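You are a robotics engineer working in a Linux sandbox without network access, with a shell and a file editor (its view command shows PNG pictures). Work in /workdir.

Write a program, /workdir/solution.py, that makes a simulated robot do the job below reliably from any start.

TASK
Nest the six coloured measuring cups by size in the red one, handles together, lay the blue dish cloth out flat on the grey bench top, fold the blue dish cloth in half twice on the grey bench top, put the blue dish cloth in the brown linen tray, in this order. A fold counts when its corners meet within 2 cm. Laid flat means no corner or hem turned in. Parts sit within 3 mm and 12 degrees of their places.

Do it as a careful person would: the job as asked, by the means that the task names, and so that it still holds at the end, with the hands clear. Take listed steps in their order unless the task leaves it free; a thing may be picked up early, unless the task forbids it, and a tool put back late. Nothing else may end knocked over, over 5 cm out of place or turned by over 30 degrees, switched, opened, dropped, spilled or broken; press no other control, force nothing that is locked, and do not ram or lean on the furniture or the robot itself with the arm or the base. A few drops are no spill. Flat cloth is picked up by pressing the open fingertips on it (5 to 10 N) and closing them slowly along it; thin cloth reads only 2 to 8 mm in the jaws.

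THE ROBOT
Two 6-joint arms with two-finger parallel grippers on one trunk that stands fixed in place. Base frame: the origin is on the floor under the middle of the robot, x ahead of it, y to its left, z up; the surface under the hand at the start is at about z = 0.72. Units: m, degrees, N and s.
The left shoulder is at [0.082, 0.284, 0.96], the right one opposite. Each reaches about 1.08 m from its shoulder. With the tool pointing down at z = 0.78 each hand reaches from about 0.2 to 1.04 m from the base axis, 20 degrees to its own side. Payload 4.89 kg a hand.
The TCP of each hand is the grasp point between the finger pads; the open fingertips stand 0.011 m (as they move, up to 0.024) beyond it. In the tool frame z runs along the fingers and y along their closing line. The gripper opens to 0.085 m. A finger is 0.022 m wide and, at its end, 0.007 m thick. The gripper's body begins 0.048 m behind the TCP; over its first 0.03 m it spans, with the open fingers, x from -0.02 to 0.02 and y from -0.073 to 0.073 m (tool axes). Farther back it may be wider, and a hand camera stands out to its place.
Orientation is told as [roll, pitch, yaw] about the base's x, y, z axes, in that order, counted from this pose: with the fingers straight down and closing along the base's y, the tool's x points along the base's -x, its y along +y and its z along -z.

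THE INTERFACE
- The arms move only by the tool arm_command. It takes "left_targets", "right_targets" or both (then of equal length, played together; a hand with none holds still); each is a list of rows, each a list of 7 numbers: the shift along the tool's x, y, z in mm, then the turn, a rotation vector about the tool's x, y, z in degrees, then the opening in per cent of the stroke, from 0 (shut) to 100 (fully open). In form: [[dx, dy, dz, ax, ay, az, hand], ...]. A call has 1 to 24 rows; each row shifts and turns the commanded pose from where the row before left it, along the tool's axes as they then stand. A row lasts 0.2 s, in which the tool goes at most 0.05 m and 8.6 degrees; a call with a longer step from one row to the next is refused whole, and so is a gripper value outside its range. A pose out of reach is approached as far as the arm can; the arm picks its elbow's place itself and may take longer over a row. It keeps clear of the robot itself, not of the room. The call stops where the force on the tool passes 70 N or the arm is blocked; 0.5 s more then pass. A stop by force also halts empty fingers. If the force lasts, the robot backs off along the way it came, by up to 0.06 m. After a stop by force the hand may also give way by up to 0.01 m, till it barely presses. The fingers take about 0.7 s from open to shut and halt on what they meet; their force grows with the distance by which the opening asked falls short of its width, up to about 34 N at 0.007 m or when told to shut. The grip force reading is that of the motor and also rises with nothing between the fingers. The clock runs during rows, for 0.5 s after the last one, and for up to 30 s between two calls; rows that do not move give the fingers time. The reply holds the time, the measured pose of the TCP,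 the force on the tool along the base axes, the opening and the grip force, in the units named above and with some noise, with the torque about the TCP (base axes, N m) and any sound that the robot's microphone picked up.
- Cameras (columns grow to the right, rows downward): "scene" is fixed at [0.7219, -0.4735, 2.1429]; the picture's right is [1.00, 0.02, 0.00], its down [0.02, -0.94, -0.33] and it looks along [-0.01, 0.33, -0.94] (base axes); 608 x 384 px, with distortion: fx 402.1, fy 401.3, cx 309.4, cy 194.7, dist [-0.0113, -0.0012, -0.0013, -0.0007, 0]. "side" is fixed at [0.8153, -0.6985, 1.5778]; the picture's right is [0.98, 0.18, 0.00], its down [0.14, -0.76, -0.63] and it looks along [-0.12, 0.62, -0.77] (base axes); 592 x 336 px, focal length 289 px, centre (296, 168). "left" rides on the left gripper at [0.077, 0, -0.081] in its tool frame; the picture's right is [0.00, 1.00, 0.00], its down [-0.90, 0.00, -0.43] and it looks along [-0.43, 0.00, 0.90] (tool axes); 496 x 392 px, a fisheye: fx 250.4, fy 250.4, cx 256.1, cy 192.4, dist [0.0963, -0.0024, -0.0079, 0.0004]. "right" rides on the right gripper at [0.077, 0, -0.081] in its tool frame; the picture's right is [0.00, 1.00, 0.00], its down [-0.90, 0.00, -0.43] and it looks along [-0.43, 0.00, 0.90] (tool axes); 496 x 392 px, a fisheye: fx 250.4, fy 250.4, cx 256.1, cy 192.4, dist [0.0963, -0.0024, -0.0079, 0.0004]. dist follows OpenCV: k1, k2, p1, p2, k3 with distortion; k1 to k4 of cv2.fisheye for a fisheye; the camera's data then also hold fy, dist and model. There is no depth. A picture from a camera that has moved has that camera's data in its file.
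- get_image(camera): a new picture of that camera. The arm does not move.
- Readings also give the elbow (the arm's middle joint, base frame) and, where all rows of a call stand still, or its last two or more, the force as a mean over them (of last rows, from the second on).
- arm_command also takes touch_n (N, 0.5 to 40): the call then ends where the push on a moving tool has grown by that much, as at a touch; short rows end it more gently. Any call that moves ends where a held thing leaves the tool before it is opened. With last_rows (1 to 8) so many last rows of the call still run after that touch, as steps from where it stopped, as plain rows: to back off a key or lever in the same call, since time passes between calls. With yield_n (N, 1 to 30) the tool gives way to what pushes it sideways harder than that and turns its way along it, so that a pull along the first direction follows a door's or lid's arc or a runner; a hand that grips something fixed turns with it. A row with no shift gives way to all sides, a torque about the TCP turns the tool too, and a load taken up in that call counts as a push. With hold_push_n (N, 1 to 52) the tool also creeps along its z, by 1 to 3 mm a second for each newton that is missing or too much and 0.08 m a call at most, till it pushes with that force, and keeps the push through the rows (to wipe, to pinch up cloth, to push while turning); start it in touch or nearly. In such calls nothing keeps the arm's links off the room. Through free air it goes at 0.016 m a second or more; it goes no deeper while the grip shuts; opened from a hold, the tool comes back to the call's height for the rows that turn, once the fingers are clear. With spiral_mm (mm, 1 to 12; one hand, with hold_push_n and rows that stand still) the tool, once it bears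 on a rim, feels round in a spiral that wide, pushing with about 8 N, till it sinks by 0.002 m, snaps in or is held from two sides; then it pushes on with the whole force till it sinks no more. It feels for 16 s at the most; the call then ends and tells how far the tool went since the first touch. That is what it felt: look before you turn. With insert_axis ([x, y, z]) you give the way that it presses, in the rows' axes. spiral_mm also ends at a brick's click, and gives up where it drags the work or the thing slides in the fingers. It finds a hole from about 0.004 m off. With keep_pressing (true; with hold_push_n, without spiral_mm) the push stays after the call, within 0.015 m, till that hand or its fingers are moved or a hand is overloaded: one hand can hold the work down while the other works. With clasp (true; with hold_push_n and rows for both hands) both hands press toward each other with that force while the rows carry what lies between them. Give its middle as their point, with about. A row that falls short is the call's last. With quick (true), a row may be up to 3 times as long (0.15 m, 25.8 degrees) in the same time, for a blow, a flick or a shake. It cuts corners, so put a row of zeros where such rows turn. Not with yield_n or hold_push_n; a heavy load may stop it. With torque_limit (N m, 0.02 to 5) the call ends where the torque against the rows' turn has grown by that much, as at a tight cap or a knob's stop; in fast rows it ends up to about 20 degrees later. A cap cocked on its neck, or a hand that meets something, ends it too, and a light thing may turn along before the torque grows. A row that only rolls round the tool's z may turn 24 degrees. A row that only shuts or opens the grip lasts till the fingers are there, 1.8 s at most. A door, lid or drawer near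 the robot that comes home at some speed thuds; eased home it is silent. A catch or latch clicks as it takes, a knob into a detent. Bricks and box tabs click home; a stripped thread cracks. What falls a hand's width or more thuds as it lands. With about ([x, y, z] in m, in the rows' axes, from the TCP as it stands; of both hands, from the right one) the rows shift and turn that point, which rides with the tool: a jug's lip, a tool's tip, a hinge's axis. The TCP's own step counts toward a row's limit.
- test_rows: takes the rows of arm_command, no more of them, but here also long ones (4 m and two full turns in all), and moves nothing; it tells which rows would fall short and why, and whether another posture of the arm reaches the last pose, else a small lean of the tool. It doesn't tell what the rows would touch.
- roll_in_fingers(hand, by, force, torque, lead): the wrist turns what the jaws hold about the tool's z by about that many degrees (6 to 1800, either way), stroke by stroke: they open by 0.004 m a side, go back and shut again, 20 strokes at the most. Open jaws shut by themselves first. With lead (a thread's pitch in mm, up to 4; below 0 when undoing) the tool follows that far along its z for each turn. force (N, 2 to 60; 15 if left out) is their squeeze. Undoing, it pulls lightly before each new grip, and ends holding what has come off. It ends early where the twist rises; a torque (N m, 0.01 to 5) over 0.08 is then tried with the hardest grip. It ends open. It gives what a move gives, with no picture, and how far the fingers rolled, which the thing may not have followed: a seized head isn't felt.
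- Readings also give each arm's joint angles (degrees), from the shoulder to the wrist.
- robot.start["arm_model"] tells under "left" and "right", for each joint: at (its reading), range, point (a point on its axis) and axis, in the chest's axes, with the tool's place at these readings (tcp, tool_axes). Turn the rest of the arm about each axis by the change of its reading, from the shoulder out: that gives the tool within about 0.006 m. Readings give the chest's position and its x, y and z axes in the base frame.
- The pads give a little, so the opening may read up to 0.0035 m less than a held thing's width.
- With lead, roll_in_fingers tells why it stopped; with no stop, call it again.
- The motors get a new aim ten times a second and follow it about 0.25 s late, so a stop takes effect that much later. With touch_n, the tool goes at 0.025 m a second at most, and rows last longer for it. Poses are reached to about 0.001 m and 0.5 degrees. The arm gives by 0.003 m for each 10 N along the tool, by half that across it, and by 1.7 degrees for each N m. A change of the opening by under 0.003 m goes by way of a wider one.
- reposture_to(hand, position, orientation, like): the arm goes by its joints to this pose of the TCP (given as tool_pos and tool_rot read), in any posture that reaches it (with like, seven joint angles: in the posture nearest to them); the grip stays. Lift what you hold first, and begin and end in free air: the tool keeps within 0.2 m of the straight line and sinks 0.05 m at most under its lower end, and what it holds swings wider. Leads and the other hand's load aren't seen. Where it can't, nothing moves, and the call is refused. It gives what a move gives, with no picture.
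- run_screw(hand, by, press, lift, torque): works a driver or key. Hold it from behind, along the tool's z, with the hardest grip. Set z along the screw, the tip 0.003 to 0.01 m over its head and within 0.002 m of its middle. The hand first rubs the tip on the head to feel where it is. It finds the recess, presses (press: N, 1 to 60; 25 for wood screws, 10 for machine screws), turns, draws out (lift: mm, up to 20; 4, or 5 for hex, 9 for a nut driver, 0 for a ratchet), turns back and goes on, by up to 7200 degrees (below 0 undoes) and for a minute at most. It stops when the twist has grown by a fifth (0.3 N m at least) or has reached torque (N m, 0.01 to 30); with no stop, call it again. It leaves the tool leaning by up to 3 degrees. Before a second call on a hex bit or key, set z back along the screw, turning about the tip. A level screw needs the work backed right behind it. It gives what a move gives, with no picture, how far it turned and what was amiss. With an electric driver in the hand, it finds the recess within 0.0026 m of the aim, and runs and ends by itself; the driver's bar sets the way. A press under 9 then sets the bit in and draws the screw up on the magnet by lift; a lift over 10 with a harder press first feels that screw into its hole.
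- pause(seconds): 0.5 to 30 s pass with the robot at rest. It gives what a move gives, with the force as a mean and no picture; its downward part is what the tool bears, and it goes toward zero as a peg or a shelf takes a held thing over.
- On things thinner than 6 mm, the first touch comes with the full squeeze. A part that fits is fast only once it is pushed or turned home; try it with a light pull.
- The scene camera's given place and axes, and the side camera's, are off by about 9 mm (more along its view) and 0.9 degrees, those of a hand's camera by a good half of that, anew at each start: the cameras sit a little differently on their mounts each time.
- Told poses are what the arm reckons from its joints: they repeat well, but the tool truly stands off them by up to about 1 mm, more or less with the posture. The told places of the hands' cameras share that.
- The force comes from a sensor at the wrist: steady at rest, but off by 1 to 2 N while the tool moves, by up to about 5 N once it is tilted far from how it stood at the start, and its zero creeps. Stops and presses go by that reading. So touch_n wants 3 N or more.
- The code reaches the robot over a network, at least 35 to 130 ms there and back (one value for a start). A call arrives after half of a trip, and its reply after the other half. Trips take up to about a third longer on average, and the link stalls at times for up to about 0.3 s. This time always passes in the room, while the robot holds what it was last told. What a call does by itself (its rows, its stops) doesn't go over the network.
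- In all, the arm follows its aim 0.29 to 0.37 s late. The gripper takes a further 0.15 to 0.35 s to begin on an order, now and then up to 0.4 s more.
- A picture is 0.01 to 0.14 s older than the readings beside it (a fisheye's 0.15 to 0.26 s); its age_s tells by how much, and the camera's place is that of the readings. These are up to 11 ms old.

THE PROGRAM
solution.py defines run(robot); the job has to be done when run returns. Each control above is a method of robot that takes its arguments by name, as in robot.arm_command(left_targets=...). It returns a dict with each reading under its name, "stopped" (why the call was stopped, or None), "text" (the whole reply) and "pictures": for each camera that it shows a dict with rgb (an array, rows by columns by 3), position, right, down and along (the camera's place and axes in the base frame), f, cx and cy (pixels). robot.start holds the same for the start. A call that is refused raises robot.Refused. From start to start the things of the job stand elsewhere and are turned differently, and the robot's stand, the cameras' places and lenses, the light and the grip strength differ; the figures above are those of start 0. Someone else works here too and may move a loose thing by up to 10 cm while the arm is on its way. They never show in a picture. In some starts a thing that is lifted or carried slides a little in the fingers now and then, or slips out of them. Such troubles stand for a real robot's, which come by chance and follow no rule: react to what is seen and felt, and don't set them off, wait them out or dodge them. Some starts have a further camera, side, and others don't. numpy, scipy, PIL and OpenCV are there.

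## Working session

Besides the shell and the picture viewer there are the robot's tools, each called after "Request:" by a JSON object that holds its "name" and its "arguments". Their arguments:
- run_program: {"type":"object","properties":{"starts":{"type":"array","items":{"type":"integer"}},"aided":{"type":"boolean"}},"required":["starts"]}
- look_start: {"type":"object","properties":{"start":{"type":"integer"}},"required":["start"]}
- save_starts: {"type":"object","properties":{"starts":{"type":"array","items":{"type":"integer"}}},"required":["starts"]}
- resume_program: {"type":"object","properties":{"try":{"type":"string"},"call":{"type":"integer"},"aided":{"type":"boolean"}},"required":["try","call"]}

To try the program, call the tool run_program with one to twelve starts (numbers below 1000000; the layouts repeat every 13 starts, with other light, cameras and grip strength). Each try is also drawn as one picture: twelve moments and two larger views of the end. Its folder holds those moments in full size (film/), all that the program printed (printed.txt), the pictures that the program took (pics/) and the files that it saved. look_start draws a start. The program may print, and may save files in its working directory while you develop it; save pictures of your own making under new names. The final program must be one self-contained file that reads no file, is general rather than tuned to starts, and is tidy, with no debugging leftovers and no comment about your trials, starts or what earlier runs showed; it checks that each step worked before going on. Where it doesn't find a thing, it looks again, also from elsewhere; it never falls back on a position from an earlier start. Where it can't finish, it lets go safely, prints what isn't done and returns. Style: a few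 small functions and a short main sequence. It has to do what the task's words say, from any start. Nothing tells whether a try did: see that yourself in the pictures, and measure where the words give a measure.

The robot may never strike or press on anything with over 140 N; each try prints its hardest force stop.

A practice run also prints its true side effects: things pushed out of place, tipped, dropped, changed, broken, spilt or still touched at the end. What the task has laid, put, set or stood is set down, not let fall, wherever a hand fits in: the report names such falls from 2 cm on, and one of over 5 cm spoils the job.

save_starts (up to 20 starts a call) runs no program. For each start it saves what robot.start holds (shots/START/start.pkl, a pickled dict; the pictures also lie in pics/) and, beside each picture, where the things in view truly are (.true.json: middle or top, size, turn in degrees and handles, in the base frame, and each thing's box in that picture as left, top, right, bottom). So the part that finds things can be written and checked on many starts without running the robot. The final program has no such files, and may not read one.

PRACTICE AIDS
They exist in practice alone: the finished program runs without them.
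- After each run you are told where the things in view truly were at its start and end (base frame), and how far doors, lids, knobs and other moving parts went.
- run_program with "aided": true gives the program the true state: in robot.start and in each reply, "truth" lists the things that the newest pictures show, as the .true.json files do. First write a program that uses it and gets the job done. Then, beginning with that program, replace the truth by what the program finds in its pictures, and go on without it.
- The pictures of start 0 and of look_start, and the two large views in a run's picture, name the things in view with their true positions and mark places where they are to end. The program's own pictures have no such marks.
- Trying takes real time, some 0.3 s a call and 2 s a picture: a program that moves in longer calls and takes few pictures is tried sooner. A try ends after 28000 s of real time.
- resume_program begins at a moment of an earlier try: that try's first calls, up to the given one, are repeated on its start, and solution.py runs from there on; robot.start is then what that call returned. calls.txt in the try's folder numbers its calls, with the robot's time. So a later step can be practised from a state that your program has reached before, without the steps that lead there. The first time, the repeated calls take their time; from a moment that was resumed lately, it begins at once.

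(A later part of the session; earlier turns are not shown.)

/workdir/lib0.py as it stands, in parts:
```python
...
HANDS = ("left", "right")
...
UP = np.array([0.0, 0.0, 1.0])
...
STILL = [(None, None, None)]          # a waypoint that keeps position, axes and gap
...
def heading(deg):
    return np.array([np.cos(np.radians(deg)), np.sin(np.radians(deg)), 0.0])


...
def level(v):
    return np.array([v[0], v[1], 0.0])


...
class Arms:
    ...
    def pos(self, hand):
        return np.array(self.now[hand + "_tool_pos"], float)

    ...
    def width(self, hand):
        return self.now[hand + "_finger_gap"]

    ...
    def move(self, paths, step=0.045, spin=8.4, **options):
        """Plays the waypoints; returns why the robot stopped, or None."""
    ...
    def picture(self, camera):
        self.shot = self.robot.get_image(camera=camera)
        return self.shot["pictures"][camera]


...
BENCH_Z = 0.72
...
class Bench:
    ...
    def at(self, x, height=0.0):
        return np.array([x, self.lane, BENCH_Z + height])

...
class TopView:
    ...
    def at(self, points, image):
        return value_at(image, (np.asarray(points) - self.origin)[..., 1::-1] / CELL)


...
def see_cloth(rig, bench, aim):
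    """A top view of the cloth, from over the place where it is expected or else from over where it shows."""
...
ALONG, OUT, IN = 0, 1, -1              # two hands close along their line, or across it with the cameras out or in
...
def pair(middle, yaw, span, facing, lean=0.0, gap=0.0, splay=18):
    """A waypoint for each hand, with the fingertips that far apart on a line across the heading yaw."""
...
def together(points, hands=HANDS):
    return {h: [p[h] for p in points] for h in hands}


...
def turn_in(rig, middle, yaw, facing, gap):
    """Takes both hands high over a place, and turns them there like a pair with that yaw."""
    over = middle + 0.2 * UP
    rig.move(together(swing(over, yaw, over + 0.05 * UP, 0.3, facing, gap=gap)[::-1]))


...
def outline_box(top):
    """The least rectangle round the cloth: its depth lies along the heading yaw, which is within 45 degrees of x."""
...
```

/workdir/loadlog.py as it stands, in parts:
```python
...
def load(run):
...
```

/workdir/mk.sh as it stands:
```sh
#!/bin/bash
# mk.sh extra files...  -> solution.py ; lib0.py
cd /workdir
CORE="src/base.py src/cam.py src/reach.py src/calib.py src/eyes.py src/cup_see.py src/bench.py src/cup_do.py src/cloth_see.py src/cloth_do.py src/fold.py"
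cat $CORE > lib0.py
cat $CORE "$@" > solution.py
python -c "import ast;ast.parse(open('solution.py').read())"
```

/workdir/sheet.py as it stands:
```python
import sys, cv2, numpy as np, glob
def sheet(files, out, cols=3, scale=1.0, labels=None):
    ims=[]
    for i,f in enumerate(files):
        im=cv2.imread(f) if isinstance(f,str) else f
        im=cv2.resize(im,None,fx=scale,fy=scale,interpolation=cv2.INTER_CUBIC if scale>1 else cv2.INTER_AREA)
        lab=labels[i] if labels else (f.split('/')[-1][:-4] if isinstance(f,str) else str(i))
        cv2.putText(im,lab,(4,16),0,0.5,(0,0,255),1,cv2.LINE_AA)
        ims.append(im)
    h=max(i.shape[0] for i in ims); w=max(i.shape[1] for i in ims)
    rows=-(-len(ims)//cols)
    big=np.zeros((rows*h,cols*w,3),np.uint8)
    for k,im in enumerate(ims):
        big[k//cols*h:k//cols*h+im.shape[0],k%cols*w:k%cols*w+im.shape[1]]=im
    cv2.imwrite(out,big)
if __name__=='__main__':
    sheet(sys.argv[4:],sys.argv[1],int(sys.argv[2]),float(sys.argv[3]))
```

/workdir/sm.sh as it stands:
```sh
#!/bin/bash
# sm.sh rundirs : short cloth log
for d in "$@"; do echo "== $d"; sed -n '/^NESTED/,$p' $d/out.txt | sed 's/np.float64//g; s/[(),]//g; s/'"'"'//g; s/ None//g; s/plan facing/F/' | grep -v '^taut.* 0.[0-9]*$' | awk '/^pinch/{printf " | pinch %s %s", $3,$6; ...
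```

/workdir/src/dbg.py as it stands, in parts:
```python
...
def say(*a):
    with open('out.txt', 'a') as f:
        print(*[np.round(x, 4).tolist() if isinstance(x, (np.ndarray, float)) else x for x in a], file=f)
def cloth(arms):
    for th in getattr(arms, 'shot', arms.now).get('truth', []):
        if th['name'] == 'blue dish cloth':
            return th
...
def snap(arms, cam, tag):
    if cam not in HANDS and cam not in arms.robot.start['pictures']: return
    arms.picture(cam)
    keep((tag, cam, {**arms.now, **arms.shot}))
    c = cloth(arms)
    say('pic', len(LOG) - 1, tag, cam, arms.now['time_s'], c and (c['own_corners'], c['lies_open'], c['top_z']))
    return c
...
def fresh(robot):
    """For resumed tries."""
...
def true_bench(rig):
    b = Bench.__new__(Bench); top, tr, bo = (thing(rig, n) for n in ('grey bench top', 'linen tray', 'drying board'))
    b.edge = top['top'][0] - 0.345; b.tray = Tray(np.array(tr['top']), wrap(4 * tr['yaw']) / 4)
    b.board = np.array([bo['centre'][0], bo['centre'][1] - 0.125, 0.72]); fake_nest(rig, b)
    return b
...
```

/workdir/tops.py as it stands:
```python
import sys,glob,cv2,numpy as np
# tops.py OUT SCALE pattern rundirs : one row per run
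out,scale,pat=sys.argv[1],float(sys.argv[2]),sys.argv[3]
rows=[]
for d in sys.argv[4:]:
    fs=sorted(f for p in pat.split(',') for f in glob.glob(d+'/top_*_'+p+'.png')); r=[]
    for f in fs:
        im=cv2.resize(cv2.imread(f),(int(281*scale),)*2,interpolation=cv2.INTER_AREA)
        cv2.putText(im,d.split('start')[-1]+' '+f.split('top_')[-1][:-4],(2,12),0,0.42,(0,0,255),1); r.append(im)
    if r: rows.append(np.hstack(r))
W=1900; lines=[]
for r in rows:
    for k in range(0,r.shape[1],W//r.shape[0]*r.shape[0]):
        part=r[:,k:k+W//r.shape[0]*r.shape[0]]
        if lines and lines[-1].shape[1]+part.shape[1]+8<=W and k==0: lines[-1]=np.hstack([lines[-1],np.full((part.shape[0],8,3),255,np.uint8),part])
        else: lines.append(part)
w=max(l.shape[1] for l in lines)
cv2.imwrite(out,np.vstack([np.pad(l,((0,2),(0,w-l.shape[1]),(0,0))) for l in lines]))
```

```bash
cd /workdir; ./sm.sh runs/029_start159 runs/029_start16[01] | cut -c1-170
```

```text
== runs/029_start159

NESTED 155.3
SEE 0 #25 p t 158.7 area 0.186 [90 83] open 0.24 [197 97 49 225] 0.784 F 1 yaw -2 span 0.228/0.280 away 1 | pinch 0.0037 0.0044
SEE 1 #27 p t 191.7 area 0.313 [82] open 0.35 [261 199 248 265] 0.769 F 1 yaw 3 span 0.280/0.280 away 1 | pinch 0.006 0.0087
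SEE 2 #29 p t 228.6 area 0.403 [95] open 0.42 [272 233 239 234] 0.761 F 1 yaw -40 span 0.215/0.250 away 1 | pinch 0.0055 0.0048 | taut 0.2109
SEE 3 #30 p t 261.7 area 0.524 [94 90 82] open 0.6 [269 267 251 98] 0.761 F 0 yaw -39 span 0.186/0.240 away 0 | pinch 0.0048 0.0039 | taut 0.1929
SEE 4 #31 p t 293.8 area 0.868 [92 96 95 84] open 0.91 [329 319 236 321] 0.743 F 0 yaw -1 span 0.222/0.240 away 1 | pinch 0.0037 0.0037
SEE 5 #32 open t 328.5 area 0.956 [99 98 94 94] open 1.0 [333 332 329 331] 0.731
CLOSE #33 340.6 [333 332 329 331] 0.731 seen 332 1.0:32 1.0:-10 1.0:1-1 0.9:22 | pinch 0.0055 0.0044
PH #37 hang [14 44 291 304 317 330] [[9 -169 25] [-25 -141 21] [8 148 15] [9 161 21]] 0.899
PH #38 laid [13 25 325 328 334 337] [[6 -167 1] [-19 -163 1] [2 161 1] [9 170 8]] 0.751
SEE 6 #39 fold1 t 372.0 area 0.476 [] open 0.5 [13 26 325 326 334 335] 0.743
BOX fold1 [0.658 0.023] yaw 0.0 depth 0.166 width 0.334 filled 0.95 [[0.739 -0.148 0.721] [0.713 -0.146 0.721] [0.732 0.178 0.721] [0.739 0.187 0.728]] | pinch 0.0064 0.0
PH #40 hang [15 31 34 34 47 55] [[-14 -28 15] [-3 16 2] [12 19 4] [6 -7 25]] 0.896
PH #41 laid [9 26 26 32 48 56] [[-15 -28 1] [9 13 2] [13 20 7] [-6 -6 11]] 0.76
SEE 7 #42 fold2 t 412.0 area 0.257 [] open 0.28 [10 25 27 31 48 57] 0.753
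BOX fold2 [0.648 0.031] yaw 0.0 depth 0.182 width 0.182 filled 0.86 [[0.713 -0.064 0.721] [0.738 -0.023 0.722] [0.742 -0.016 0.728] [0.723 -0.041 0.73]] | pinch 0.0069 
PH #43 taken [9 25 27 32 48 57] [[-14 -29 1] [8 14 2] [12 21 7] [-4 -6 10]] 0.791
PH #44 hang [10 69 81 87 138 147] [[-14 -86 1] [-6 52 1] [0 60 1] [19 -25 1]] 0.887
PH #45 laid [40 44 92 110 128 150] [[-3 -72 19] [10 36 1] [14 76 1] [-19 -40 45]] 0.772
SEE 8 #46 tray t 442.6 area 0.212 [] open 0.24 [40 44 92 110 128 150] 0.774
BOX tray [0.762 -0.278] yaw 3.5 depth 0.200 width 0.176 filled 0.67 [[0.855 -0.347 0.739] [0.868 -0.239 0.721] [0.872 -0.199 0.721] [0.84 -0.315 0.765]]
SEE 9 #48 p t 447.6 area 0.212 [89 80] open 0.24 [44 110 40 128] 0.774 F 1 yaw 65 span 0.154/0.280 away 1 | pinch 0.006 0.0232 | taut 0.1733
SEE 10 #50 p t 512.0 area 0.180 [] open 0.21 [111 76 79 92] 0.789 F 1 yaw -27 span 0.146/0.280 away 1 | pinch 0.0032 0.0113 | taut 0.163
!!SHORT left 542.2 [0.88 0.2467 0.7659] [0.8139 0.2481 0.8289] stopped in row 24 left hand: the force on the tool passed its limit at 78 N the readings are from after the
!!SHORT right 542.2 [0.8766 0.0762 0.7657] [0.8031 0.0766 0.7985] stopped in row 24 left hand: the force on the tool passed its limit at 78 N the readings are from after 
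!!SHORT left 543.4 [0.8139 0.2481 0.9289] [0.8149 0.25 0.8725] stopped in row 3 left hand: the held thing left the tool; the commanded pose is now the measured one 0.0 [1
!!SHORT right 543.4 [0.8031 0.0766 0.8985] [0.8078 0.0741 0.8412] stopped in row 3 left hand: the held thing left the tool; the commanded pose is now the measured one 0.0
SEE 11 #52 p t 568.8 area 0.216 [90 85] open 0.24 [240 208 80 34] 0.782 | pinch 0.0021 
FETCH left [0.9482 0.1298 0.721] True
SEE 12 #53 p t 598.4 area 0.315 [89 81] open 0.35 [244 209 171 143] 0.772 F 1 yaw -81 span 0.197/0.280 away 1 | pinch 0.0044 0.0028 | taut 0.1972
!!SHORT left 634.4 [0.88 0.3043 0.7652] [0.8834 0.3028 0.7819] 0.0037 [-6.0 0.5 29.2]
!!SHORT left 638.4 [0.8834 0.3028 0.8719] [0.8839 0.3032 0.8564] 0.0437 [0.3 0.4 0.1]
SEE 13 #54 p t 641.7 area 0.540 [96 89] open 0.58 [213 210 242 263] 0.772 F 1 yaw -77 span 0.276/0.280 away 1 | pinch 0.0 0.0021
SEE 14 #55 p t 664.6 area 0.349 [85 82] open 0.39 [161 232 168 257] 0.772 F 1 yaw -75 span 0.240/0.280 away 1 | pinch 0.0032 0.0432
!!SHORT left 717.8 [0.8804 0.1785 0.7969] [0.88 0.1787 0.7935] stopped in row 4 right hand: the held thing left the tool; the commanded pose is now the measured one 0.002
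!!SHORT right 717.8 [0.6482 0.1199 0.7961] [0.6481 0.1192 0.7933] stopped in row 4 right hand: the held thing left the tool; the commanded pose is now the measured one 0.
!!SHORT left 719.0 [0.8804 0.1785 0.7509] [0.8803 0.1783 0.7742] stopped in row 1 right hand: the force on the tool passed its limit at 70 N the readings are from after t
!!SHORT right 719.0 [0.6482 0.1199 0.7501] [0.6488 0.1202 0.7744] stopped in row 1 right hand: the force on the tool passed its limit at 70 N the readings are from after 
SEE 15 #56 p t 725.6 area 0.421 [86 85] open 0.46 [177 230 190 268] 0.768 F 1 yaw -48 span 0.230/0.280 away 1 | pinch 0.0048 0.0048
SEE 16 #57 p t 770.0 area 0.538 [98 97] open 0.58 [255 322 300 186] 0.761 F 1 yaw 51 span 0.254/0.280 away 1 | pinch 0.0039 0.0069 | taut 0.2382
SEE 17 #58 p t 808.5 area 0.574 [94] open 0.59 [285 261 296 45] 0.765 F 1 yaw 29 span 0.121/0.280 away 1 | pinch 0.0048 0.0085 | taut 0.1239
SEE 18 #59 p t 843.6 area 0.719 [97 87 80 80] open 0.75 [243 233 301 234] 0.768 F 1 yaw -93 span 0.177/0.280 away 1 | pinch 0.0023 0.0087 | taut 0.1762
SEE 19 #60 p t 883.4 area 0.574 [93 89 76] open 0.61 [280 192 271 182] 0.78 F 1 yaw -44 span 0.211/0.280 away 1
!!SHORT left 892.7 [0.8909 0.2745 0.7506] [0.8941 0.2729 0.7703] 0.0465 [-4.5 -2.7 34.6] | pinch 0.0 0.0147
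SEE 20 #62 p t 906.7 area 0.488 [94 86] open 0.52 [215 182 244 162] 0.779 F 1 yaw -39 span 0.221/0.280 away 1
!!SHORT left 915.0 [0.9113 0.2856 0.7493] [0.9142 0.2835 0.776] 0.046 [-10.1 -0.5 44.2] | pinch 0.0 0.0405
SEE 21 #64 p t 969.6 area 0.508 [92 80] open 0.54 [217 180 249 169] 0.775 F 1 yaw -2 span 0.171/0.280 away 1 | pinch 0.0028 0.0039 | taut 0.1581
SEE 22 #65 p t 1013.5 area 0.479 [87 85 79] open 0.47 [206 228 122 113] 0.783 F 1 yaw -40 span 0.244/0.280 away 1
!!SHORT left 1021.8 [0.8927 0.3009 0.7493] [0.9009 0.3024 0.7683] 0.0513 [12.2 3.8 29.8] | pinch 0.0071 0.0028
!!SHORT left 1054.9 [0.88 0.3584 0.7645] [0.8812 0.3572 0.7825] 0.0028 [-8.1 0.3 33.1]
!!SHORT left 1058.3 [0.8812 0.3572 0.8725] [0.8811 0.3581 0.855] 0.0437 [0.1 -0.4 0.1]
SEE 23 #67 p t 1063.1 area 0.366 [88 79] open 0.37 [237 170 240 240] 0.775 F 1 yaw -8 span 0.270/0.280 away 1 | pinch 0.0124 0.0053
SEE 24 #69 p t 1101.4 area 0.335 [95 82 83] open 0.37 [160 157 274 32] 0.764 F 1 yaw 66 span 0.265/0.280 away 1 | pinch 0.0044 0.006
!!SHORT left 1134.5 [0.57 0.3486 1.1645] [0.6153 0.154 0.8744] stopped in row 24 left hand: the held thing left the tool; the commanded pose is now the measured one 0.0 [
!!SHORT right 1134.5 [0.57 0.0888 1.1645] [0.8542 0.0496 0.8756] stopped in row 24 left hand: the held thing left the tool; the commanded pose is now the measured one 0.0
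!!SHORT right 1143.8 [0.9298 0.2111 0.7534] [0.9158 0.2103 0.7639] 0.0023 [-0.7 -1.5 0.7]
SEE 25 #71 p t 1151.7 area 0.248 [81] open 0.27 [56 111 193 75] 0.779 | pinch 0.0069 
FETCH left [0.7898 0.177 0.721] True
SEE 26 #73 p t 1184.7 area 0.294 [88 81 80] open 0.36 [107 168 191 146] 0.776 F 1 yaw -58 span 0.270/0.280 away 1 | pinch 0.0044 0.0048
SEE 27 #75 p t 1230.0 area 0.362 [93] open 0.38 [152 260 241 198] 0.786 F 1 yaw -6 span 0.277/0.280 away 1
!!SHORT left 1236.8 [0.9111 0.3596 0.7493] [0.9147 0.3609 0.7718] stopped in row 10 left hand: the force on the tool passed its limit at 70 N the readings are from after 
!!SHORT right 1236.8 [0.8755 0.0811 0.7514] [0.8752 0.0812 0.771] stopped in row 10 left hand: the force on the tool passed its limit at 70 N the readings are from after 
!!SHORT left 1276.3 [0.88 0.3586 0.7645] [0.8728 0.3589 0.7684] stopped in row 24 left hand: the held thing left the tool; the commanded pose is now the measured one 0.00
!!SHORT right 1276.3 [0.8741 0.0788 0.7638] [0.8644 0.0795 0.7653] stopped in row 24 left hand: the held thing left the tool; the commanded pose is now the measured one 0
!!SHORT left 1284.8 [0.95 0.3587 0.7645] [0.947 0.3589 0.7661] stopped in row 4 left hand: the held thing left the tool; the commanded pose is now the measured one 0.006 
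!!SHORT right 1284.8 [0.937 0.0787 0.7608] [0.9342 0.0784 0.7625] stopped in row 4 left hand: the held thing left the tool; the commanded pose is now the measured one 0.0
!!SHORT left 1293.7 [0.95 0.3592 0.7645] [0.944 0.3589 0.7674] stopped in row 6 left hand: the held thing left the tool; the commanded pose is now the measured one 0.006 
!!SHORT right 1293.7 [0.937 0.0782 0.7608] [0.9314 0.0772 0.7636] stopped in row 6 left hand: the held thing left the tool; the commanded pose is now the measured one 0.0
!!SHORT left 1302.5 [0.95 0.3595 0.7645] [0.9446 0.36 0.7671] stopped in row 5 left hand: the held thing left the tool; the commanded pose is now the measured one 0.006 [
!!SHORT right 1302.5 [0.937 0.0779 0.7608] [0.9317 0.0777 0.7634] stopped in row 5 left hand: the held thing left the tool; the commanded pose is now the measured one 0.0
SEE 28 #77 p t 1310.2 area 0.454 [86] open 0.48 [157 250 295 220] 0.771 F 1 yaw -31 span 0.211/0.280 away 1
!!SHORT left 1320.2 [0.9412 0.2803 0.7493] [0.9452 0.2789 0.7685] 0.0504 [-3.5 -2.8 31.8] | pinch 0.0032 0.0023 | taut 0.1998
== runs/029_start160

NESTED 154.8
SEE 0 #28 p t 159.7 area 0.182 [86 84 82] open 0.23 [178 101 32 223] 0.779 F 1 yaw 6 span 0.172/0.280 away 1 | pinch 0.0072 0.008 | taut 0.251
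SEE 1 #29 p t 198.6 area 0.507 [98 85] open 0.54 [311 285 171 163] 0.762 F 1 yaw 35 span 0.231/0.235 away 1 | pinch 0.0023 0.0049
SEE 2 #30 p t 232.2 area 0.837 [99 90 85 89] open 0.89 [269 315 269 329] 0.736 F 0 yaw 2 span 0.224/0.240 away 0 | pinch 0.0027 0.003
SEE 3 #31 open t 258.8 area 0.952 [99 98 95 92] open 0.98 [330 320 322 337] 0.742
CLOSE #32 270.3 [330 320 322 337] 0.742 seen 329 1.0:0-1 0.0:913 1.0:0-1 1.0:20
CLOSE #36 294.1 [330 328 329 337] 0.731 seen 329 1.0:0-1 0.5:43 1.0:-1-1 1.0:2-1 | pinch 0.0061 0.0019
PH #40 hang [10 20 326 330 331 336] [[-3 168 21] [11 -162 27] [-3 -168 14] [-6 163 13]] 0.901
PH #41 laid [3 20 327 328 338 339] [[1 167 2] [-6 -161 15] [2 -172 1] [4 166 1]] 0.748
SEE 4 #42 fold1 t 332.6 area 0.479 [] open 0.51 [3 20 327 328 338 339] 0.735
BOX fold1 [0.709 -0.015] yaw -0.9 depth 0.168 width 0.327 filled 0.97 [[0.79 0.146 0.722] [0.783 -0.182 0.735] [0.791 -0.193 0.721] [0.793 0.145 0.721]] | pinch 0.0068 0.
PH #43 hang [11 19 35 38 42 42] [[19 -5 26] [-21 7 27] [-16 -1 11] [19 -1 16]] 0.898
PH #44 laid [2 2 4 26 26 27] [[5 -3 4] [-18 9 1] [7 -2 1] [5 -3 2]] 0.763
SEE 5 #45 fold2 t 378.1 area 0.228 [] open 0.26 [2 3 5 25 26 28] 0.749
BOX fold2 [0.695 -0.03] yaw -5.0 depth 0.164 width 0.169 filled 0.91 [[0.769 -0.12 0.724] [0.746 -0.109 0.721] [0.772 -0.118 0.721] [0.769 -0.119 0.722]] | pinch 0.0068 
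PH #46 taken [2 3 5 24 25 27] [[4 -4 4] [-16 9 1] [8 -3 1] [5 -4 2]] 0.801
PH #47 hang [13 16 23 35 42 43] [[8 -13 26] [6 28 15] [-8 -4 12] [-7 -13 21]] 0.895
PH #48 laid [3 9 11 73 76 78] [[-7 -18 8] [15 55 6] [2 -17 6] [-9 -19 6]] 0.758
SEE 6 #49 tray t 408.5 area 0.212 [] open 0.24 [2 10 11 74 77 78] 0.768
BOX tray [0.894 -0.35] yaw -18.4 depth 0.154 width 0.168 filled 0.91 [[0.933 -0.452 0.728] [0.955 -0.378 0.726] [0.943 -0.451 0.726] [0.932 -0.453 0.726]]
SEE 7 #51 p t 413.7 area 0.213 [97 97 94 80] open 0.24 [2 77 74 11] 0.768 | pinch 0.0023 
FETCH right [0.9625 -0.3094 0.721] True
SEE 8 #53 p t 443.3 area 0.385 [99 97 80] open 0.41 [107 238 44 141] 0.766 F 1 yaw 39 span 0.254/0.280 away 1 | pinch 0.0046 0.0
SEE 9 #55 p t 470.6 area 0.402 [96 93 92 86] open 0.43 [106 256 48 147] 0.764 F 1 yaw 71 span 0.160/0.160 away 1 | pinch 0.0046 0.0091
SEE 10 #56 p t 507.1 area 0.603 [99 92] open 0.66 [126 194 274 241] 0.751 F 1 yaw -5 span 0.160/0.160 away 1 | pinch 0.0046 0.0099
SEE 11 #57 p t 538.6 area 0.658 [99 93 95] open 0.71 [282 244 262 245] 0.757 F 1 yaw 0 span 0.235/0.235 away 1 | pinch 0.0046 0.0084
SEE 12 #58 p t 572.2 area 0.744 [99 93 85] open 0.79 [212 291 274 272] 0.746 F 0 yaw 0 span 0.191/0.240 away 0 | pinch 0.0042 0.0011
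SEE 13 #59 p t 600.1 area 0.886 [98 98 84 82] open 0.93 [332 338 315 255] 0.743 F 0 yaw 4 span 0.227/0.240 away 1 | pinch 0.0023 0.0027
SEE 14 #60 open t 630.4 area 0.960 [98 97 97 96] open 1.0 [332 334 332 330] 0.729
CLOSE #61 641.9 [332 334 332 330] 0.729 seen 332 0.1:42 1.0:-22 1.0:-1-1 0.9:40
CLOSE #65 669.3 [328 334 332 326] 0.73 seen 329 0.0:84 1.0:-22 1.0:-10 0.9:40
SEE 15 #69 p t 672.9 area 0.959 [98 93 92 91] open 1.0 [328 334 332 326] 0.73 F 1 yaw -90 span 0.280/0.280 away 1 | pinch 0.0023 0.0023
SEE 16 #70 p t 705.0 area 0.857 [98 95 81] open 0.88 [333 267 322 258] 0.736 F 0 yaw 0 span 0.228/0.240 away 0 | pinch 0.0023 0.0023
SEE 17 #71 open t 731.7 area 0.947 [99 99 98 98] open 0.98 [334 329 333 330] 0.729
CLOSE #72 743.2 [334 329 333 330] 0.729 seen 328 0.8:32 1.0:3-2 1.0:-2-2 1.0:-22 | pinch 0.0019 0.0019
PH #76 hang [26 28 323 328 330 337] [[-14 167 13] [10 162 23] [13 -168 24] [-9 -160 16]] 0.9
PH #77 laid [5 9 330 333 337 340] [[3 171 1] [0 164 6] [-2 -169 4] [0 -166 1]] 0.748
SEE 18 #78 fold1 t 770.7 area 0.433 [] open 0.51 [5 9 330 333 337 340] 0.731
BOX fold1 [0.707 -0.023] yaw -0.5 depth 0.147 width 0.338 filled 0.97 [[0.793 0.148 0.721] [0.791 0.141 0.726] [0.788 -0.192 0.724] [0.79 -0.189 0.721]] | pinch 0.0068 0.
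PH #79 hang [19 36 54 62 63 71] [[15 24 12] [23 20 47] [-29 -20 19] [-10 -24 18]] 0.898
PH #80 laid [12 32 45 47 51 56] [[13 29 8] [-17 18 10] [0 -25 1] [6 -21 10]] 0.769
SEE 19 #81 fold2 t 814.6 area 0.242 [] open 0.26 [12 33 45 47 51 56] 0.761
BOX fold2 [0.691 -0.012] yaw 0.0 depth 0.172 width 0.178 filled 0.88 [[0.781 -0.048 0.728] [0.75 -0.06 0.73] [0.768 -0.102 0.721] [0.774 -0.098 0.73]] | pinch 0.0072 
PH #82 taken [12 33 45 47 52 58] [[12 31 8] [-18 17 11] [0 -25 1] [6 -21 10]] 0.787
PH #83 hang [62 97 184 197 207 221] [[24 106 1] [54 -99 1] [-7 -89 3] [-70 84 1]] 0.882
PH #84 laid [52 107 129 144 179 187] [[70 52 5] [-32 -95 14] [-9 -49 22] [-30 92 1]] 0.786
SEE 20 #85 tray t 844.8 area 0.224 [] open 0.26 [53 106 130 144 181 188] 0.781
BOX tray [0.943 -0.341] yaw 25.6 depth 0.222 width 0.163 filled 0.69 [[1.06 -0.285 0.724] [0.96 -0.435 0.734] [0.982 -0.388 0.742] [0.961 -0.247 0.721]]
== runs/029_start161

NESTED 161.8
SEE 0 #24 p t 165.4 area 0.208 [85 84 83] open 0.23 [186 93 32 230] 0.787 F 1 yaw -43 span 0.230/0.280 away 1 | pinch 0.0075 0.0075
SEE 1 #25 p t 206.8 area 0.447 [99] open 0.47 [327 289 129 272] 0.753 F 1 yaw 57 span 0.235/0.235 away 1 | pinch 0.0023 0.0075
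SEE 2 #26 p t 241.2 area 0.421 [95 78] open 0.43 [268 261 211 119] 0.76 F 1 yaw -66 span 0.225/0.280 away 1 | pinch 0.0064 0.0055 | taut 0.259
SEE 3 #27 p t 281.3 area 0.611 [99 97] open 0.66 [260 183 233 256] 0.753 F 0 yaw -4 span 0.170/0.240 away 0 | pinch 0.0041 0.0023 | taut 0.1782
SEE 4 #28 p t 309.9 area 0.731 [98 93 95 82] open 0.75 [236 319 220 318] 0.749 F 1 yaw 98 span 0.280/0.280 away 1 | pinch 0.0067 0.0052
SEE 5 #29 p t 350.3 area 0.698 [98 98 88] open 0.72 [227 320 168 338] 0.764 F 0 yaw -3 span 0.228/0.240 away 0 | pinch 0.0023 0.0023
SEE 6 #30 open t 382.9 area 0.946 [98 96 94 86] open 0.97 [299 293 300 334] 0.737
CLOSE #31 395.1 [299 293 300 334] 0.737 seen 318 1.0:11 0.4:185 0.0:2332 1.0:2-1
CLOSE #35 435.6 [300 296 304 331] 0.737 
SEE 7 #39 p t 439.4 area 0.950 [93 94 88 80] open 0.99 [300 296 304 331] 0.737 F 0 yaw 0 span 0.228/0.240 away 1 | pinch 0.0043 0.0
SEE 8 #40 p t 458.6 area 0.931 [98 90 90 83] open 0.96 [293 284 303 335] 0.737 F 0 yaw 2 span 0.228/0.240 away 0 | pinch 0.0023 0.0023
SEE 9 #41 p t 491.5 area 0.907 [93 96 90 84] open 0.96 [328 300 285 277] 0.746 F 0 yaw 3 span 0.228/0.240 away 1 | pinch 0.0061 0.0023
SEE 10 #42 open t 521.9 area 0.957 [98 97 97 85] open 0.99 [335 306 298 333] 0.728
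CLOSE #43 534.3 [335 306 298 333] 0.728 seen 322 1.0:02 1.0:-22 0.0:2130 0.9:51
CLOSE #47 562.0 [335 306 302 334] 0.726 
SEE 11 #51 p t 565.8 area 0.962 [98 92 96 82] open 1.0 [335 306 302 334] 0.726 F 0 yaw -3 span 0.228/0.240 away 0 | pinch 0.0023 0.0029
SEE 12 #52 open t 594.7 area 0.957 [98 97 97 86] open 1.0 [333 304 302 336] 0.728
CLOSE #53 607.3 [333 304 302 336] 0.728 seen 325 1.0:-12 1.0:-11 0.0:2231 1.0:2-1
CLOSE #57 634.8 [336 305 305 333] 0.727 
SEE 13 #61 p t 638.5 area 0.962 [93 97 89 85] open 1.0 [336 305 305 333] 0.727 F 0 yaw 1 span 0.229/0.240 away 1 | pinch 0.0087 0.0023
SEE 14 #62 open t 669.3 area 0.970 [98 97 96 90] open 1.0 [337 312 315 334] 0.729
CLOSE #63 681.6 [337 312 315 334] 0.729 seen 333 1.0:02 1.0:-32 0.0:1922 1.0:2-1
CLOSE #67 709.1 [337 310 317 335] 0.731 
SEE 15 #71 p t 712.9 area 0.970 [99 92 95 91] open 1.0 [337 310 317 335] 0.731 F 0 yaw -3 span 0.227/0.240 away 0 | pinch 0.0023 0.0023
SEE 16 #72 p t 740.4 area 0.905 [93 98 89 91] open 0.96 [334 312 296 277] 0.746 F 0 yaw 2 span 0.230/0.240 away 1 | pinch 0.0043 0.0023
SEE 17 #73 open t 771.0 area 0.965 [98 97 96 92] open 1.0 [336 313 314 335] 0.73
CLOSE #74 783.5 [336 313 314 335] 0.73 seen 329 1.0:11 1.0:-12 0.0:2017 0.9:40
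CLOSE #78 811.0 [335 316 318 335] 0.728 
SEE 18 #82 p t 814.7 area 0.968 [98 96 91 89] open 0.99 [335 316 318 335] 0.728 F 0 yaw 0 span 0.228/0.240 away 0 | pinch 0.0023 0.002
!!SHORT left 833.7 [0.57 0.0627 0.7505] [0.9121 0.0624 1.0604] stopped in row 4 right hand: the held thing left the tool; the commanded pose is now the measured one 0.002
!!SHORT right 833.7 [0.57 -0.1768 0.7505] [0.9156 -0.1771 1.0601] stopped in row 4 right hand: the held thing left the tool; the commanded pose is now the measured one 0.
!!SHORT right 835.2 [0.52 -0.4 1.0] [0.9174 -0.1769 1.1655] 0.0 [-0.1 -0.9 -0.4]
!!SHORT left 844.5 [0.9856 -0.0512 0.852] [0.9855 -0.0512 0.7851] 0.0441 [2.3 1.4 2.2]
!!SHORT right 844.5 [0.9171 -0.1771 1.2554] [0.9158 -0.1767 1.168] 0.0447 [-0.8 -0.3 -0.1]
SEE 19 #83 p t 849.0 area 0.320 [91] open 0.36 [150 159 279 323] 0.765 F 1 yaw -76 span 0.274/0.280 away 1 | pinch 0.0087 0.0012
!!SHORT left 876.4 [0.62 0.0778 1.1645] [0.8878 -0.0638 0.929] stopped in row 15 right hand: the held thing left the tool; the commanded pose is now the measured one 0.00
!!SHORT right 876.4 [0.62 -0.1912 1.1645] [0.6379 -0.1386 0.929] stopped in row 15 right hand: the held thing left the tool; the commanded pose is now the measured one 0.
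!!SHORT left 877.8 [0.8878 -0.0638 1.029] [0.8855 -0.0661 1.0102] 0.0043 [0.3 0.1 1.3]
!!SHORT right 877.8 [0.52 -0.4 1.0] [0.637 -0.1378 1.0287] 0.0 [0.1 -0.3 -0.1]
SEE 20 #85 p t 893.6 area 0.232 [] open 0.26 [63 18 196 137] 0.792 | pinch 0.0064 
FETCH right [0.8699 -0.1605 0.721] True
SEE 21 #87 p t 930.0 area 0.301 [] open 0.33 [65 208 105 273] 0.764 F 1 yaw 59 span 0.240/0.280 away 1 | pinch 0.0064 0.002
SEE 22 #89 p t 987.1 area 0.446 [98 81 76] open 0.47 [193 315 227 298] 0.754 F 0 yaw 34 span 0.222/0.240 away 0 | pinch 0.0023 0.0029
SEE 23 #90 open t 1017.2 area 0.937 [98 98 97 92] open 0.97 [328 320 308 336] 0.733
CLOSE #91 1029.2 [328 320 308 336] 0.733 seen 318 1.0:-12 1.0:21 1.0:-4-1 0.0:1713
CLOSE #95 1058.1 [328 329 320 336] 0.732 seen 324 1.0:-22 0.9:21 1.0:-4-1 0.4:93
SEE 24 #99 p t 1061.7 area 0.946 [98 93 97 87] open 0.98 [328 329 320 336] 0.732 F 0 yaw 3 span 0.228/0.240 away 1 | pinch 0.002 0.0023
SEE 25 #100 open t 1092.3 area 0.938 [98 98 96 93] open 0.97 [331 333 321 324] 0.731
CLOSE #101 1105.1 [331 333 321 324] 0.731 seen 326 1.0:01 1.0:-11 0.1:03 0.8:63
CLOSE #105 1132.5 [331 333 323 322] 0.731 seen 323 1.0:02 1.0:-1-1 0.3:12 0.8:63
SEE 26 #109 p t 1136.2 area 0.939 [98 98 91 88] open 0.97 [331 333 323 322] 0.731 F 1 yaw -2 span 0.280/0.280 away 1 | pinch 0.0052 0.0061
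```

```bash
cd /workdir; cat loadlog.py; cat > layers.py <<'E'
import sys, numpy as np
from loadlog import load
def cl(e):
    return next((t for t in e[2].get('truth', []) if t['name'] == 'blue dish cloth'), None)
for d in sys.argv[1:]:
    L = load(d); order = None; n = 0
    for i, e in enumerate(L):
        c = cl(e)
        if not c: continue
        oc = np.array(c['own_corners'])
        if c['lies_open'] > 0.95:
            rel = oc - oc.mean(0); far = np.argsort(rel[:, 0]); near, far = far[:2], far[2:]
            near = near[np.argsort(rel[near, 1])]; far = far[np.argsort(rel[far, 1])]
            order = [far[0], near[0], near[1], far[1]]; n = 0
        elif e[0] in ('hang', 'laid', 'taken') and order is not None:
            n += 1
            r = ((oc[order] - oc.mean(0) * [1, 1, 0] - [0, 0, 0.72]) * 1000).round().astype(int)
            if n in (2, 3, 4): print(d[-3:], i, e[0], ['', '', '1', '2', '2'][n], ' '.join('%4d %4d %3d |' % tuple(v) for v in r), [round(1000 * e[2][h + '_finger_gap'], 1) for h in ('left', 'right')], np.round(oc.mean(0)[:2] - (np.array(e[2]['left_tool_pos']) + e[2]['right_tool_pos'])[:2] / 2, 3))
E
python layers.py runs/029_start15[0-9] runs/029_start160
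```

```text
import pickle
def load(run):
    out=[]
    with open((run if '/' in run else 'runs/'+run)+'/log.pkl','rb') as f:
        while True:
            try: e=pickle.load(f)
            except EOFError: return out
            if isinstance(e,list): return e
            out.append(e)
150 49 laid 1    0 -163   1 |  -13 -168   1 |   12  169   1 |    3  163   2 | [2.4, 2.4] [ 0.149 -0.008]
150 51 hang 2    4  -16  22 |   -6    1  13 |   -2    5  18 |    3   11  31 | [3.5, 4.9] [ 0.022 -0.065]
150 52 laid 2  -20  -26   1 |   11   10   1 |    9    6   1 |   -1   11   5 | [3.5, 4.9] [ 0.143 -0.068]
151 46 laid 1    3 -174   2 |    2 -162   1 |   -6  176   1 |    1  161   6 | [2.4, 2.0] [0.16  0.002]
151 48 hang 2  -19   -4  15 |  -14    6  18 |    4    3  13 |   30   -5  41 | [4.1, 4.8] [ 0.015 -0.084]
151 49 laid 2   -1   -3   1 |    3    9   3 |   11    6   5 |  -14  -11   5 | [4.1, 4.8] [ 0.138 -0.091]
152 55 laid 1    2 -164   3 |    1 -171   1 |   -1  165   1 |   -2  169   7 | [1.9, 1.9] [0.163 0.003]
152 57 hang 2  -23   -3  29 |    0    3   3 |    2   -1  22 |   21    1  25 | [4.3, 3.1] [ 0.024 -0.081]
152 58 laid 2  -14   -6   2 |   12    5   1 |    2    1   1 |    0   -1  10 | [4.3, 3.1] [ 0.146 -0.082]
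153 62 laid 1   -1 -161   8 |   -5 -169   1 |    3  164   1 |    4  168   3 | [2.0, 2.0] [ 0.162 -0.002]
153 64 hang 2  -17    4  24 |  -13   -1  12 |   12    2  25 |   19   -6  28 | [6.0, 4.0] [ 0.016 -0.082]
153 65 laid 2  -11   -2   1 |    9    1   1 |   -2    2   3 |    2   -2   5 | [6.0, 4.0] [ 0.141 -0.088]
154 43 laid 1   -1 -169   1 |   -1 -164   1 |    1  172   1 |    1  161   3 | [2.0, 2.0] [0.161 0.002]
154 45 hang 2   -7    5  20 |   -5    3  14 |    9   -2  13 |    2   -6  39 | [4.1, 4.1] [ 0.022 -0.079]
154 46 laid 2   -5    4   1 |    6    4   3 |   11    1   6 |  -13   -7   3 | [4.1, 4.1] [ 0.137 -0.088]
155 34 laid 1    6 -177   1 |  -10 -148   1 |   -4  168   7 |    6  156   2 | [2.3, 2.3] [0.156 0.007]
155 36 hang 2  -28  -23  15 |   11    0  34 |   11   15  14 |    8    8  27 | [3.6, 4.0] [ 0.026 -0.063]
155 37 laid 2   -4  -22   1 |  -13    0  15 |   12   16  10 |    3    7   6 | [3.6, 4.0] [ 0.142 -0.066]
156 45 laid 1    1 -168   3 |   -2 -166   1 |   -1  168   1 |    2  166   2 | [2.0, 2.0] [ 0.162 -0.001]
156 47 hang 2  -13   -2  17 |   -5    2  13 |    9    1  21 |    9   -2  24 | [4.0, 4.4] [ 0.02  -0.079]
156 48 laid 2  -15   -4   1 |    6    5   1 |    4    1   2 |    5   -2   3 | [4.0, 4.4] [ 0.142 -0.081]
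156 85 laid 1   -4 -156  17 |  -11 -176   1 |    8  160   1 |    9  172   3 | [2.3, 2.3] [ 0.155 -0.004]
156 87 hang 2  -28   -4  26 |   -1   11   1 |   13    5  14 |   16  -11  20 | [3.2, 4.0] [ 0.021 -0.064]
156 88 laid 2  -20  -12   1 |   14   13   1 |    3    7   2 |    1   -7   1 | [3.6, 4.0] [ 0.144 -0.075]
157 34 laid 1   -1 -164   6 |    2 -172   1 |    2  167   1 |   -1  170   3 | [1.9, 1.9] [0.164 0.001]
157 36 hang 2  -26    4  18 |   -9    2   3 |   12   -3  24 |   22   -4  26 | [4.5, 3.8] [ 0.022 -0.081]
157 37 laid 2   -8    1   1 |   16    7   1 |   -4   -2   2 |   -3   -5   4 | [4.5, 3.8] [ 0.143 -0.086]
157 57 laid 1    1 -160   9 |  -15 -176   5 |    9  162   1 |    6  173   3 | [1.9, 2.6] [ 0.156 -0.005]
157 59 hang 2  -21  -27  33 |   -9   -5   9 |   18   33   2 |   12   -2  28 | [3.5, 3.2] [ 0.024 -0.051]
157 60 laid 2  -25  -30   1 |    7   -1   1 |   21   35   1 |   -3   -4   2 | [3.5, 3.2] [ 0.143 -0.054]
158 51 laid 1   -2 -165  14 |   -1 -171   1 |    1  167   1 |    2  168   7 | [1.9, 2.2] [ 0.16 -0.  ]
158 53 hang 2  -15    7  27 |  -12    2  21 |   14    5  23 |   15  -13  46 | [4.1, 4.4] [ 0.005 -0.094]
158 54 laid 2   -9    3   1 |    9    1   1 |   12    6   1 |  -11   -8   9 | [4.1, 4.4] [ 0.131 -0.099]
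159 38 laid 1    6 -167   1 |  -19 -163   1 |    2  161   1 |    9  170   8 | [2.3, 2.3] [ 0.154 -0.008]
159 40 hang 2  -14  -28  15 |   -3   16   2 |   12   19   4 |    6   -7  25 | [4.8, 3.2] [ 0.029 -0.056]
159 41 laid 2  -15  -28   1 |    9   13   2 |   13   20   7 |   -6   -6  11 | [4.8, 3.7] [ 0.151 -0.06 ]
160 41 laid 1   -6 -161  15 |    2 -172   1 |    4  166   1 |    1  167   2 | [1.9, 1.9] [ 0.161 -0.001]
160 43 hang 2  -21    7  27 |  -16   -1  11 |   19   -1  16 |   19   -5  26 | [6.1, 4.2] [ 0.007 -0.085]
160 44 laid 2  -18    9   1 |    7   -2   1 |    5   -3   2 |    5   -3   4 | [6.1, 4.2] [ 0.132 -0.093]
160 77 laid 1   -2 -169   4 |    0 -166   1 |    3  171   1 |    0  164   6 | [1.9, 1.9] [ 0.162 -0.001]
160 79 hang 2  -29  -20  19 |  -10  -24  18 |   15   24  12 |   23   20  47 | [4.2, 4.2] [ 0.023 -0.052]
160 80 laid 2    0  -25   1 |    6  -21  10 |   13   29   8 |  -17   18  10 | [4.2, 4.2] [ 0.137 -0.055]
```

```bash
cd /workdir; python tops.py view/a.png 0.85 'fold1,fold2' runs/029_start15[1-4] runs/029_start15[6-8] runs/029_start160; python -c "
from PIL import Image; print(Image.open('/workdir/view/a.png').size)"; cat zoom.py row.py
```

```text
(1682, 960)
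"""zoom.py OUT COLS SCALE run:idx[:x,y,reach] ... rectified pictures of logged views"""
import sys,pickle
from lib0 import *
from sheet import sheet
from loadlog import load
def logged(run,idx):
    tag,cam,r=load(run)[idx]
    v=View(r['pictures'][cam])
    if 'mount' in r:
        ro=r[cam+'_tool_rot']; v.pos,v.axes=mounted(np.array(r[cam+'_tool_pos']),down(ro[2],ro[1],ro[0]),r['mount'][0])
    return v,r
if __name__=='__main__':
    ims=[];labs=[]
    for a in sys.argv[4:]:
        p=a.split(':'); v,r=logged(p[0],int(p[1]))
        c=[t for t in r.get('truth',[]) if t['name']=='blue dish cloth']
        x,y,R=map(float,p[2].split(',')) if len(p)>2 else (*c[0]['centre'][:2],0.21)
        g=np.stack(np.meshgrid(np.arange(x-R,x+R,R/210),np.arange(y-R,y+R,R/210),indexing='ij'),-1)
        im=v.sample(np.dstack([g,np.full(g.shape[:2],0.721)]))[:,:,::-1].copy()
        for k in (c[0]['own_corners'] if c else []): cv2.circle(im,(int((k[1]-y+R)*210/R),int((k[0]-x+R)*210/R)),3,(0,0,255),1)
        ims.append(im);labs.append(a)
    sheet(ims,sys.argv[1],int(sys.argv[2]),float(sys.argv[3]),labs)
"""row.py SCALE run idx... : logged pictures side by side -> view/a.png"""
import sys,pickle,cv2,numpy as np
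from sheet import sheet
from loadlog import load
L=load(sys.argv[2]); ims=[];labs=[]
for i in map(int,sys.argv[3:]):
    tag,cam,r=L[i]; im=r['pictures'][cam]['rgb'][:,:,::-1].astype(np.float32)
    if cam=='side': im=cv2.resize(im[20:270,90:406],(496,392),interpolation=cv2.INTER_CUBIC)
    ims.append(np.clip(im*min(2,235/np.percentile(im,99)),0,255).astype(np.uint8)); labs.append(f'#{i} {tag} {cam}')
s=float(sys.argv[1]); sheet(ims,'view/a.png',min(len(ims),int(1950/(496*s))),s,labs)
```

```bash
cd /workdir
cat > src/expE.py <<'E'
def tru(rig):
    rig.picture('left'); c = cloth(rig)
    return np.array(c['own_corners']), c['top_z']
def run(robot):
    rig = fresh(robot); bench = true_bench(rig)
    top = see_cloth(rig, bench, bench.at(0.65)); strip = outline_box(top)
    say('strip', strip, cloth(rig)['own_corners'])
    yaw = strip.yaw + 90; middle = strip.middle
    turn_in(rig, middle, yaw, OUT, 0.083)
    ahead = heading(yaw)
    for name, gap, force, steps, rows, asym in [('steps', 0.083, 12, [0.07, 0.055, 0.04, 0.025, 0.012, 0], 2, 0), ('again', 0.083, 12, [0], 8, 0), ('light', 0.083, 4, [0], 8, 0), ('hard', 0.083, 28, [0], 8, 0),
                                          ('fast', 0.083, 12, [0], 1, 0), ('slow', 0.083, 12, [0], 18, 0), ('asym', 0.083, 12, [0], 8, 1)]:
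        poses = pair(middle - asym * ahead * 0.0, yaw, 0.116, OUT, gap=gap)
        rig.move(together([{h: (p + z * UP, r, g) for h, (p, r, g) in poses.items()} for z in (0.04, 0.006)]))
        before, _ = tru(rig)
        g0 = gap
        for g in steps:
            rig.move({h: STILL * 3 + [(rig.pos(h) + asym * ahead * (g0 - g) / 2 * np.clip((i - 1) / rows, 0, 1), None, g0 + (g - g0) * min(i / rows, 1)) for i in range(1, rows + 2)] + STILL * 2 for h in HANDS}, hold_push_n=force)
            now, tz = tru(rig); g0 = g
            say(name, g, [round(rig.width(h) * 1000, 1) for h in HANDS], ((now - before) @ ahead * 1000).round().astype(int).tolist(), ((now - before) @ heading(yaw + 90) * 1000).round().astype(int).tolist(), tz, rig.now['stopped'])
        snap(rig, 'left', name); snap(rig, 'side', name)
        n = 8
        rig.move({h: STILL + [(rig.pos(h) - asym * ahead * gap / 2 * np.clip((i - 1) / n, 0, 1), None, gap * min(i / n, 1)) for i in range(1, n + 2)] + STILL * 2 for h in HANDS}, hold_push_n=8)
        rig.move({h: [(rig.pos(h) + 0.04 * UP, None, None)] for h in HANDS})
        now, tz = tru(rig)
        say('  back', ((now - before) @ ahead * 1000).round().astype(int).tolist(), tz, rig.now['stopped'])
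        middle = level(middle) + BENCH_Z * UP + ahead * ((now - before).mean(0) @ ahead)
E
./mk.sh src/dbg.py src/expE.py
```

```text
(no output)
```

Request:
{"name": "resume_program", "arguments": {"try": "011_start8", "call": 60, "aided": true}}

```text
start 8: the program ran to its end; ended at 398 s after 74 calls; force stops 0; side effects: none; picture: runs/030_start8/film.png
truly, at the start (base frame, m): orange nesting cup middle [0.727, 0.342, 0.76], turned -90.0 degrees; yellow nesting cup middle [0.509, 0.376, 0.76], turned -108.0 degrees; green nesting cup middle [0.874, 0.315, 0.748], turned -17.0 degrees; blue nesting cup middle [0.623, 0.336, 0.76], turned -90.0 degrees; purple nesting cup middle [0.552, 0.186, 0.76], turned 148.0 degrees; blue dish cloth middle [0.712, -0.09, 0.744], its own corners [[0.659, -0.12, 0.721], [0.708, -0.211, 0.721], [0.734, -0.145, 0.721], [0.715, 0.06, 0.721]], 23% lying open; grey bench top top [0.789, -0.04, 0.72], turned -90.0 degrees; linen tray top [0.728, -0.39, 0.725], turned -75.0 degrees; drying board middle [0.644, 0.295, 0.726], turned -90.0 degrees; red nesting cup middle [0.675, 0.245, 0.76], turned 90.0 degrees; brown linen tray middle [0.728, -0.39, 0.735], turned -75.0 degrees
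truly, at the end (base frame, m): orange nesting cup middle [0.727, 0.342, 0.76], turned -90.0 degrees; yellow nesting cup middle [0.509, 0.376, 0.76], turned -108.0 degrees; green nesting cup middle [0.874, 0.315, 0.748], turned -17.0 degrees; blue nesting cup middle [0.623, 0.336, 0.76], turned -90.0 degrees; purple nesting cup middle [0.552, 0.186, 0.76], turned 148.0 degrees; blue dish cloth middle [0.634, -0.048, 0.726], its own corners [[0.714, -0.163, 0.722], [0.714, -0.158, 0.721], [0.7, 0.086, 0.721], [0.7, 0.069, 0.723]], 37% lying open; grey bench top top [0.789, -0.04, 0.72], turned -90.0 degrees; linen tray top [0.728, -0.39, 0.725], turned -75.0 degrees; red nesting cup middle [0.675, 0.245, 0.76], turned 90.0 degrees; brown linen tray middle [0.728, -0.39, 0.735], turned -75.0 degrees; drying board middle [0.644, 0.295, 0.726], turned -90.0 degrees
truly, parts that move: door lever turns from 0 (shut) to 40 (open) degrees: -0 at the start, -0 to -0 on the way, -0 at the end
```

```bash
cd /workdir; d=$(ls -d runs/030*); cat $d/out.txt | grep -v '^pic' | sed 's/np.float64//g' | cut -c1-220
```

```text
strip Box(middle=array([ 0.628     , -0.06251203,  0.721     ]), yaw=0.0, depth=(0.16999999999999993), width=(0.3342540000000045), filled=(0.9766436866081637)) [[0.711, -0.231, 0.722], [0.706, -0.231, 0.721], [0.708, 0.1
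steps 0.07 [68.0, 68.8] [11, 11, -8, -8] [-7, -7, 2, 3] 0.743 None
steps 0.055 [56.4, 55.2] [19, 20, -16, -15] [-6, -7, 3, 3] 0.75 None
steps 0.04 [39.2, 36.4] [28, 28, -24, -23] [-9, -9, 1, 2] 0.752 None
steps 0.025 [22.4, 24.0] [33, 33, -31, -31] [-7, -8, -1, 0] 0.755 None
steps 0.012 [10.4, 10.8] [39, 39, -38, -37] [-7, -8, -4, -2] 0.757 None
steps 0 [4.0, 4.0] [41, 42, -38, -35] [-8, -9, -4, -1] 0.756 None
  back [6, 7, -9, -7] 0.738 None
again 0 [4.0, 4.4] [43, 37, -31, -37] [-6, -4, 2, 2] 0.762 None
!!SHORT left 223.0 [0.5693, -0.0638, 0.7757] [0.5699, -0.0633, 0.7614] stopped in row 1 (left hand): the held thing left the tool; the commanded pose is now the measured one 0.0824 [1.5, 0.4, -0.6]
!!SHORT right 223.0 [0.6879, -0.0634, 0.7765] [0.6879, -0.0632, 0.762] stopped in row 1 (left hand): the held thing left the tool; the commanded pose is now the measured one 0.0824 [-0.9, -0.2, -0.1]
  back [8, 3, 6, 0] 0.74 stopped in row 1 (left hand): the held thing left the tool; the commanded pose is now the measured one
light 0 [6.4, 4.4] [41, 39, -30, -37] [-10, -10, -3, -6] 0.761 None
!!SHORT left 248.8 [0.5693, -0.06, 0.776] [0.5696, -0.0591, 0.7619] stopped in row 1 (left hand): the held thing left the tool; the commanded pose is now the measured one 0.082 [1.2, 0.7, -0.2]
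!!SHORT right 248.8 [0.6874, -0.0589, 0.7761] [0.6865, -0.0588, 0.7634] stopped in row 1 (left hand): the held thing left the tool; the commanded pose is now the measured one 0.0832 [-0.8, 0.0, 0.7]
  back [7, 5, 7, 0] 0.741 stopped in row 1 (left hand): the held thing left the tool; the commanded pose is now the measured one
hard 0 [78.8, 88.0] [31, 35, -36, -41] [2, -2, 2, 0] 0.761 None
!!SHORT left 336.4 [0.576, -0.0549, 0.7533] [0.5762, -0.0543, 0.744] stopped in row 1 (left hand): the held thing left the tool; the commanded pose is now the measured one 0.084 [1.0, 0.4, -0.9]
!!SHORT right 336.4 [0.6818, -0.054, 0.7552] [0.6811, -0.0538, 0.7463] stopped in row 1 (left hand): the held thing left the tool; the commanded pose is now the measured one 0.086 [-0.6, 0.4, 0.2]
  back [22, 28, -30, -35] 0.756 stopped in row 1 (left hand): the held thing left the tool; the commanded pose is now the measured one
fast 0 [11.2, 12.4] [34, 37, -35, -35] [-3, -4, -2, -2] 0.769 None
!!SHORT left 351.5 [0.5693, -0.0584, 0.7755] [0.57, -0.0585, 0.7611] stopped in row 1 (left hand): the held thing left the tool; the commanded pose is now the measured one 0.0828 [1.5, 0.9, -0.7]
!!SHORT right 351.5 [0.6891, -0.0579, 0.7795] [0.6886, -0.0584, 0.7624] stopped in row 1 (left hand): the held thing left the tool; the commanded pose is now the measured one 0.082 [0.0, 0.5, 0.2]
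  back [4, 6, -5, -4] 0.752 stopped in row 1 (left hand): the held thing left the tool; the commanded pose is now the measured one
slow 0 [8.8, 10.4] [35, 39, -28, -29] [-2, -1, 5, 5] 0.764 None
!!SHORT left 386.1 [0.5698, -0.0586, 0.7758] [0.5705, -0.0575, 0.7607] stopped in row 1 (left hand): the held thing left the tool; the commanded pose is now the measured one 0.0816 [1.2, 1.0, -1.0]
!!SHORT right 386.1 [0.6876, -0.0573, 0.777] [0.6874, -0.0572, 0.7617] stopped in row 1 (left hand): the held thing left the tool; the commanded pose is now the measured one 0.0824 [-0.4, 0.0, 0.3]
  back [1, 4, 0, 0] 0.76 stopped in row 1 (left hand): the held thing left the tool; the commanded pose is now the measured one
asym 0 [10.4, 7.2] [79, 79, 6, 10] [-4, -4, -1, 2] 0.77 None
!!SHORT left 397.8 [0.5691, -0.0568, 0.7759] [0.5702, -0.0567, 0.7615] stopped in row 1 (left hand): the held thing left the tool; the commanded pose is now the measured one 0.0812 [1.3, 1.0, -0.1]
!!SHORT right 397.8 [0.6872, -0.0563, 0.777] [0.687, -0.0565, 0.761] stopped in row 1 (left hand): the held thing left the tool; the commanded pose is now the measured one 0.0832 [-0.1, 0.1, 0.1]
  back [20, 20, 11, 15] 0.749 stopped in row 1 (left hand): the held thing left the tool; the commanded pose is now the measured one
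```

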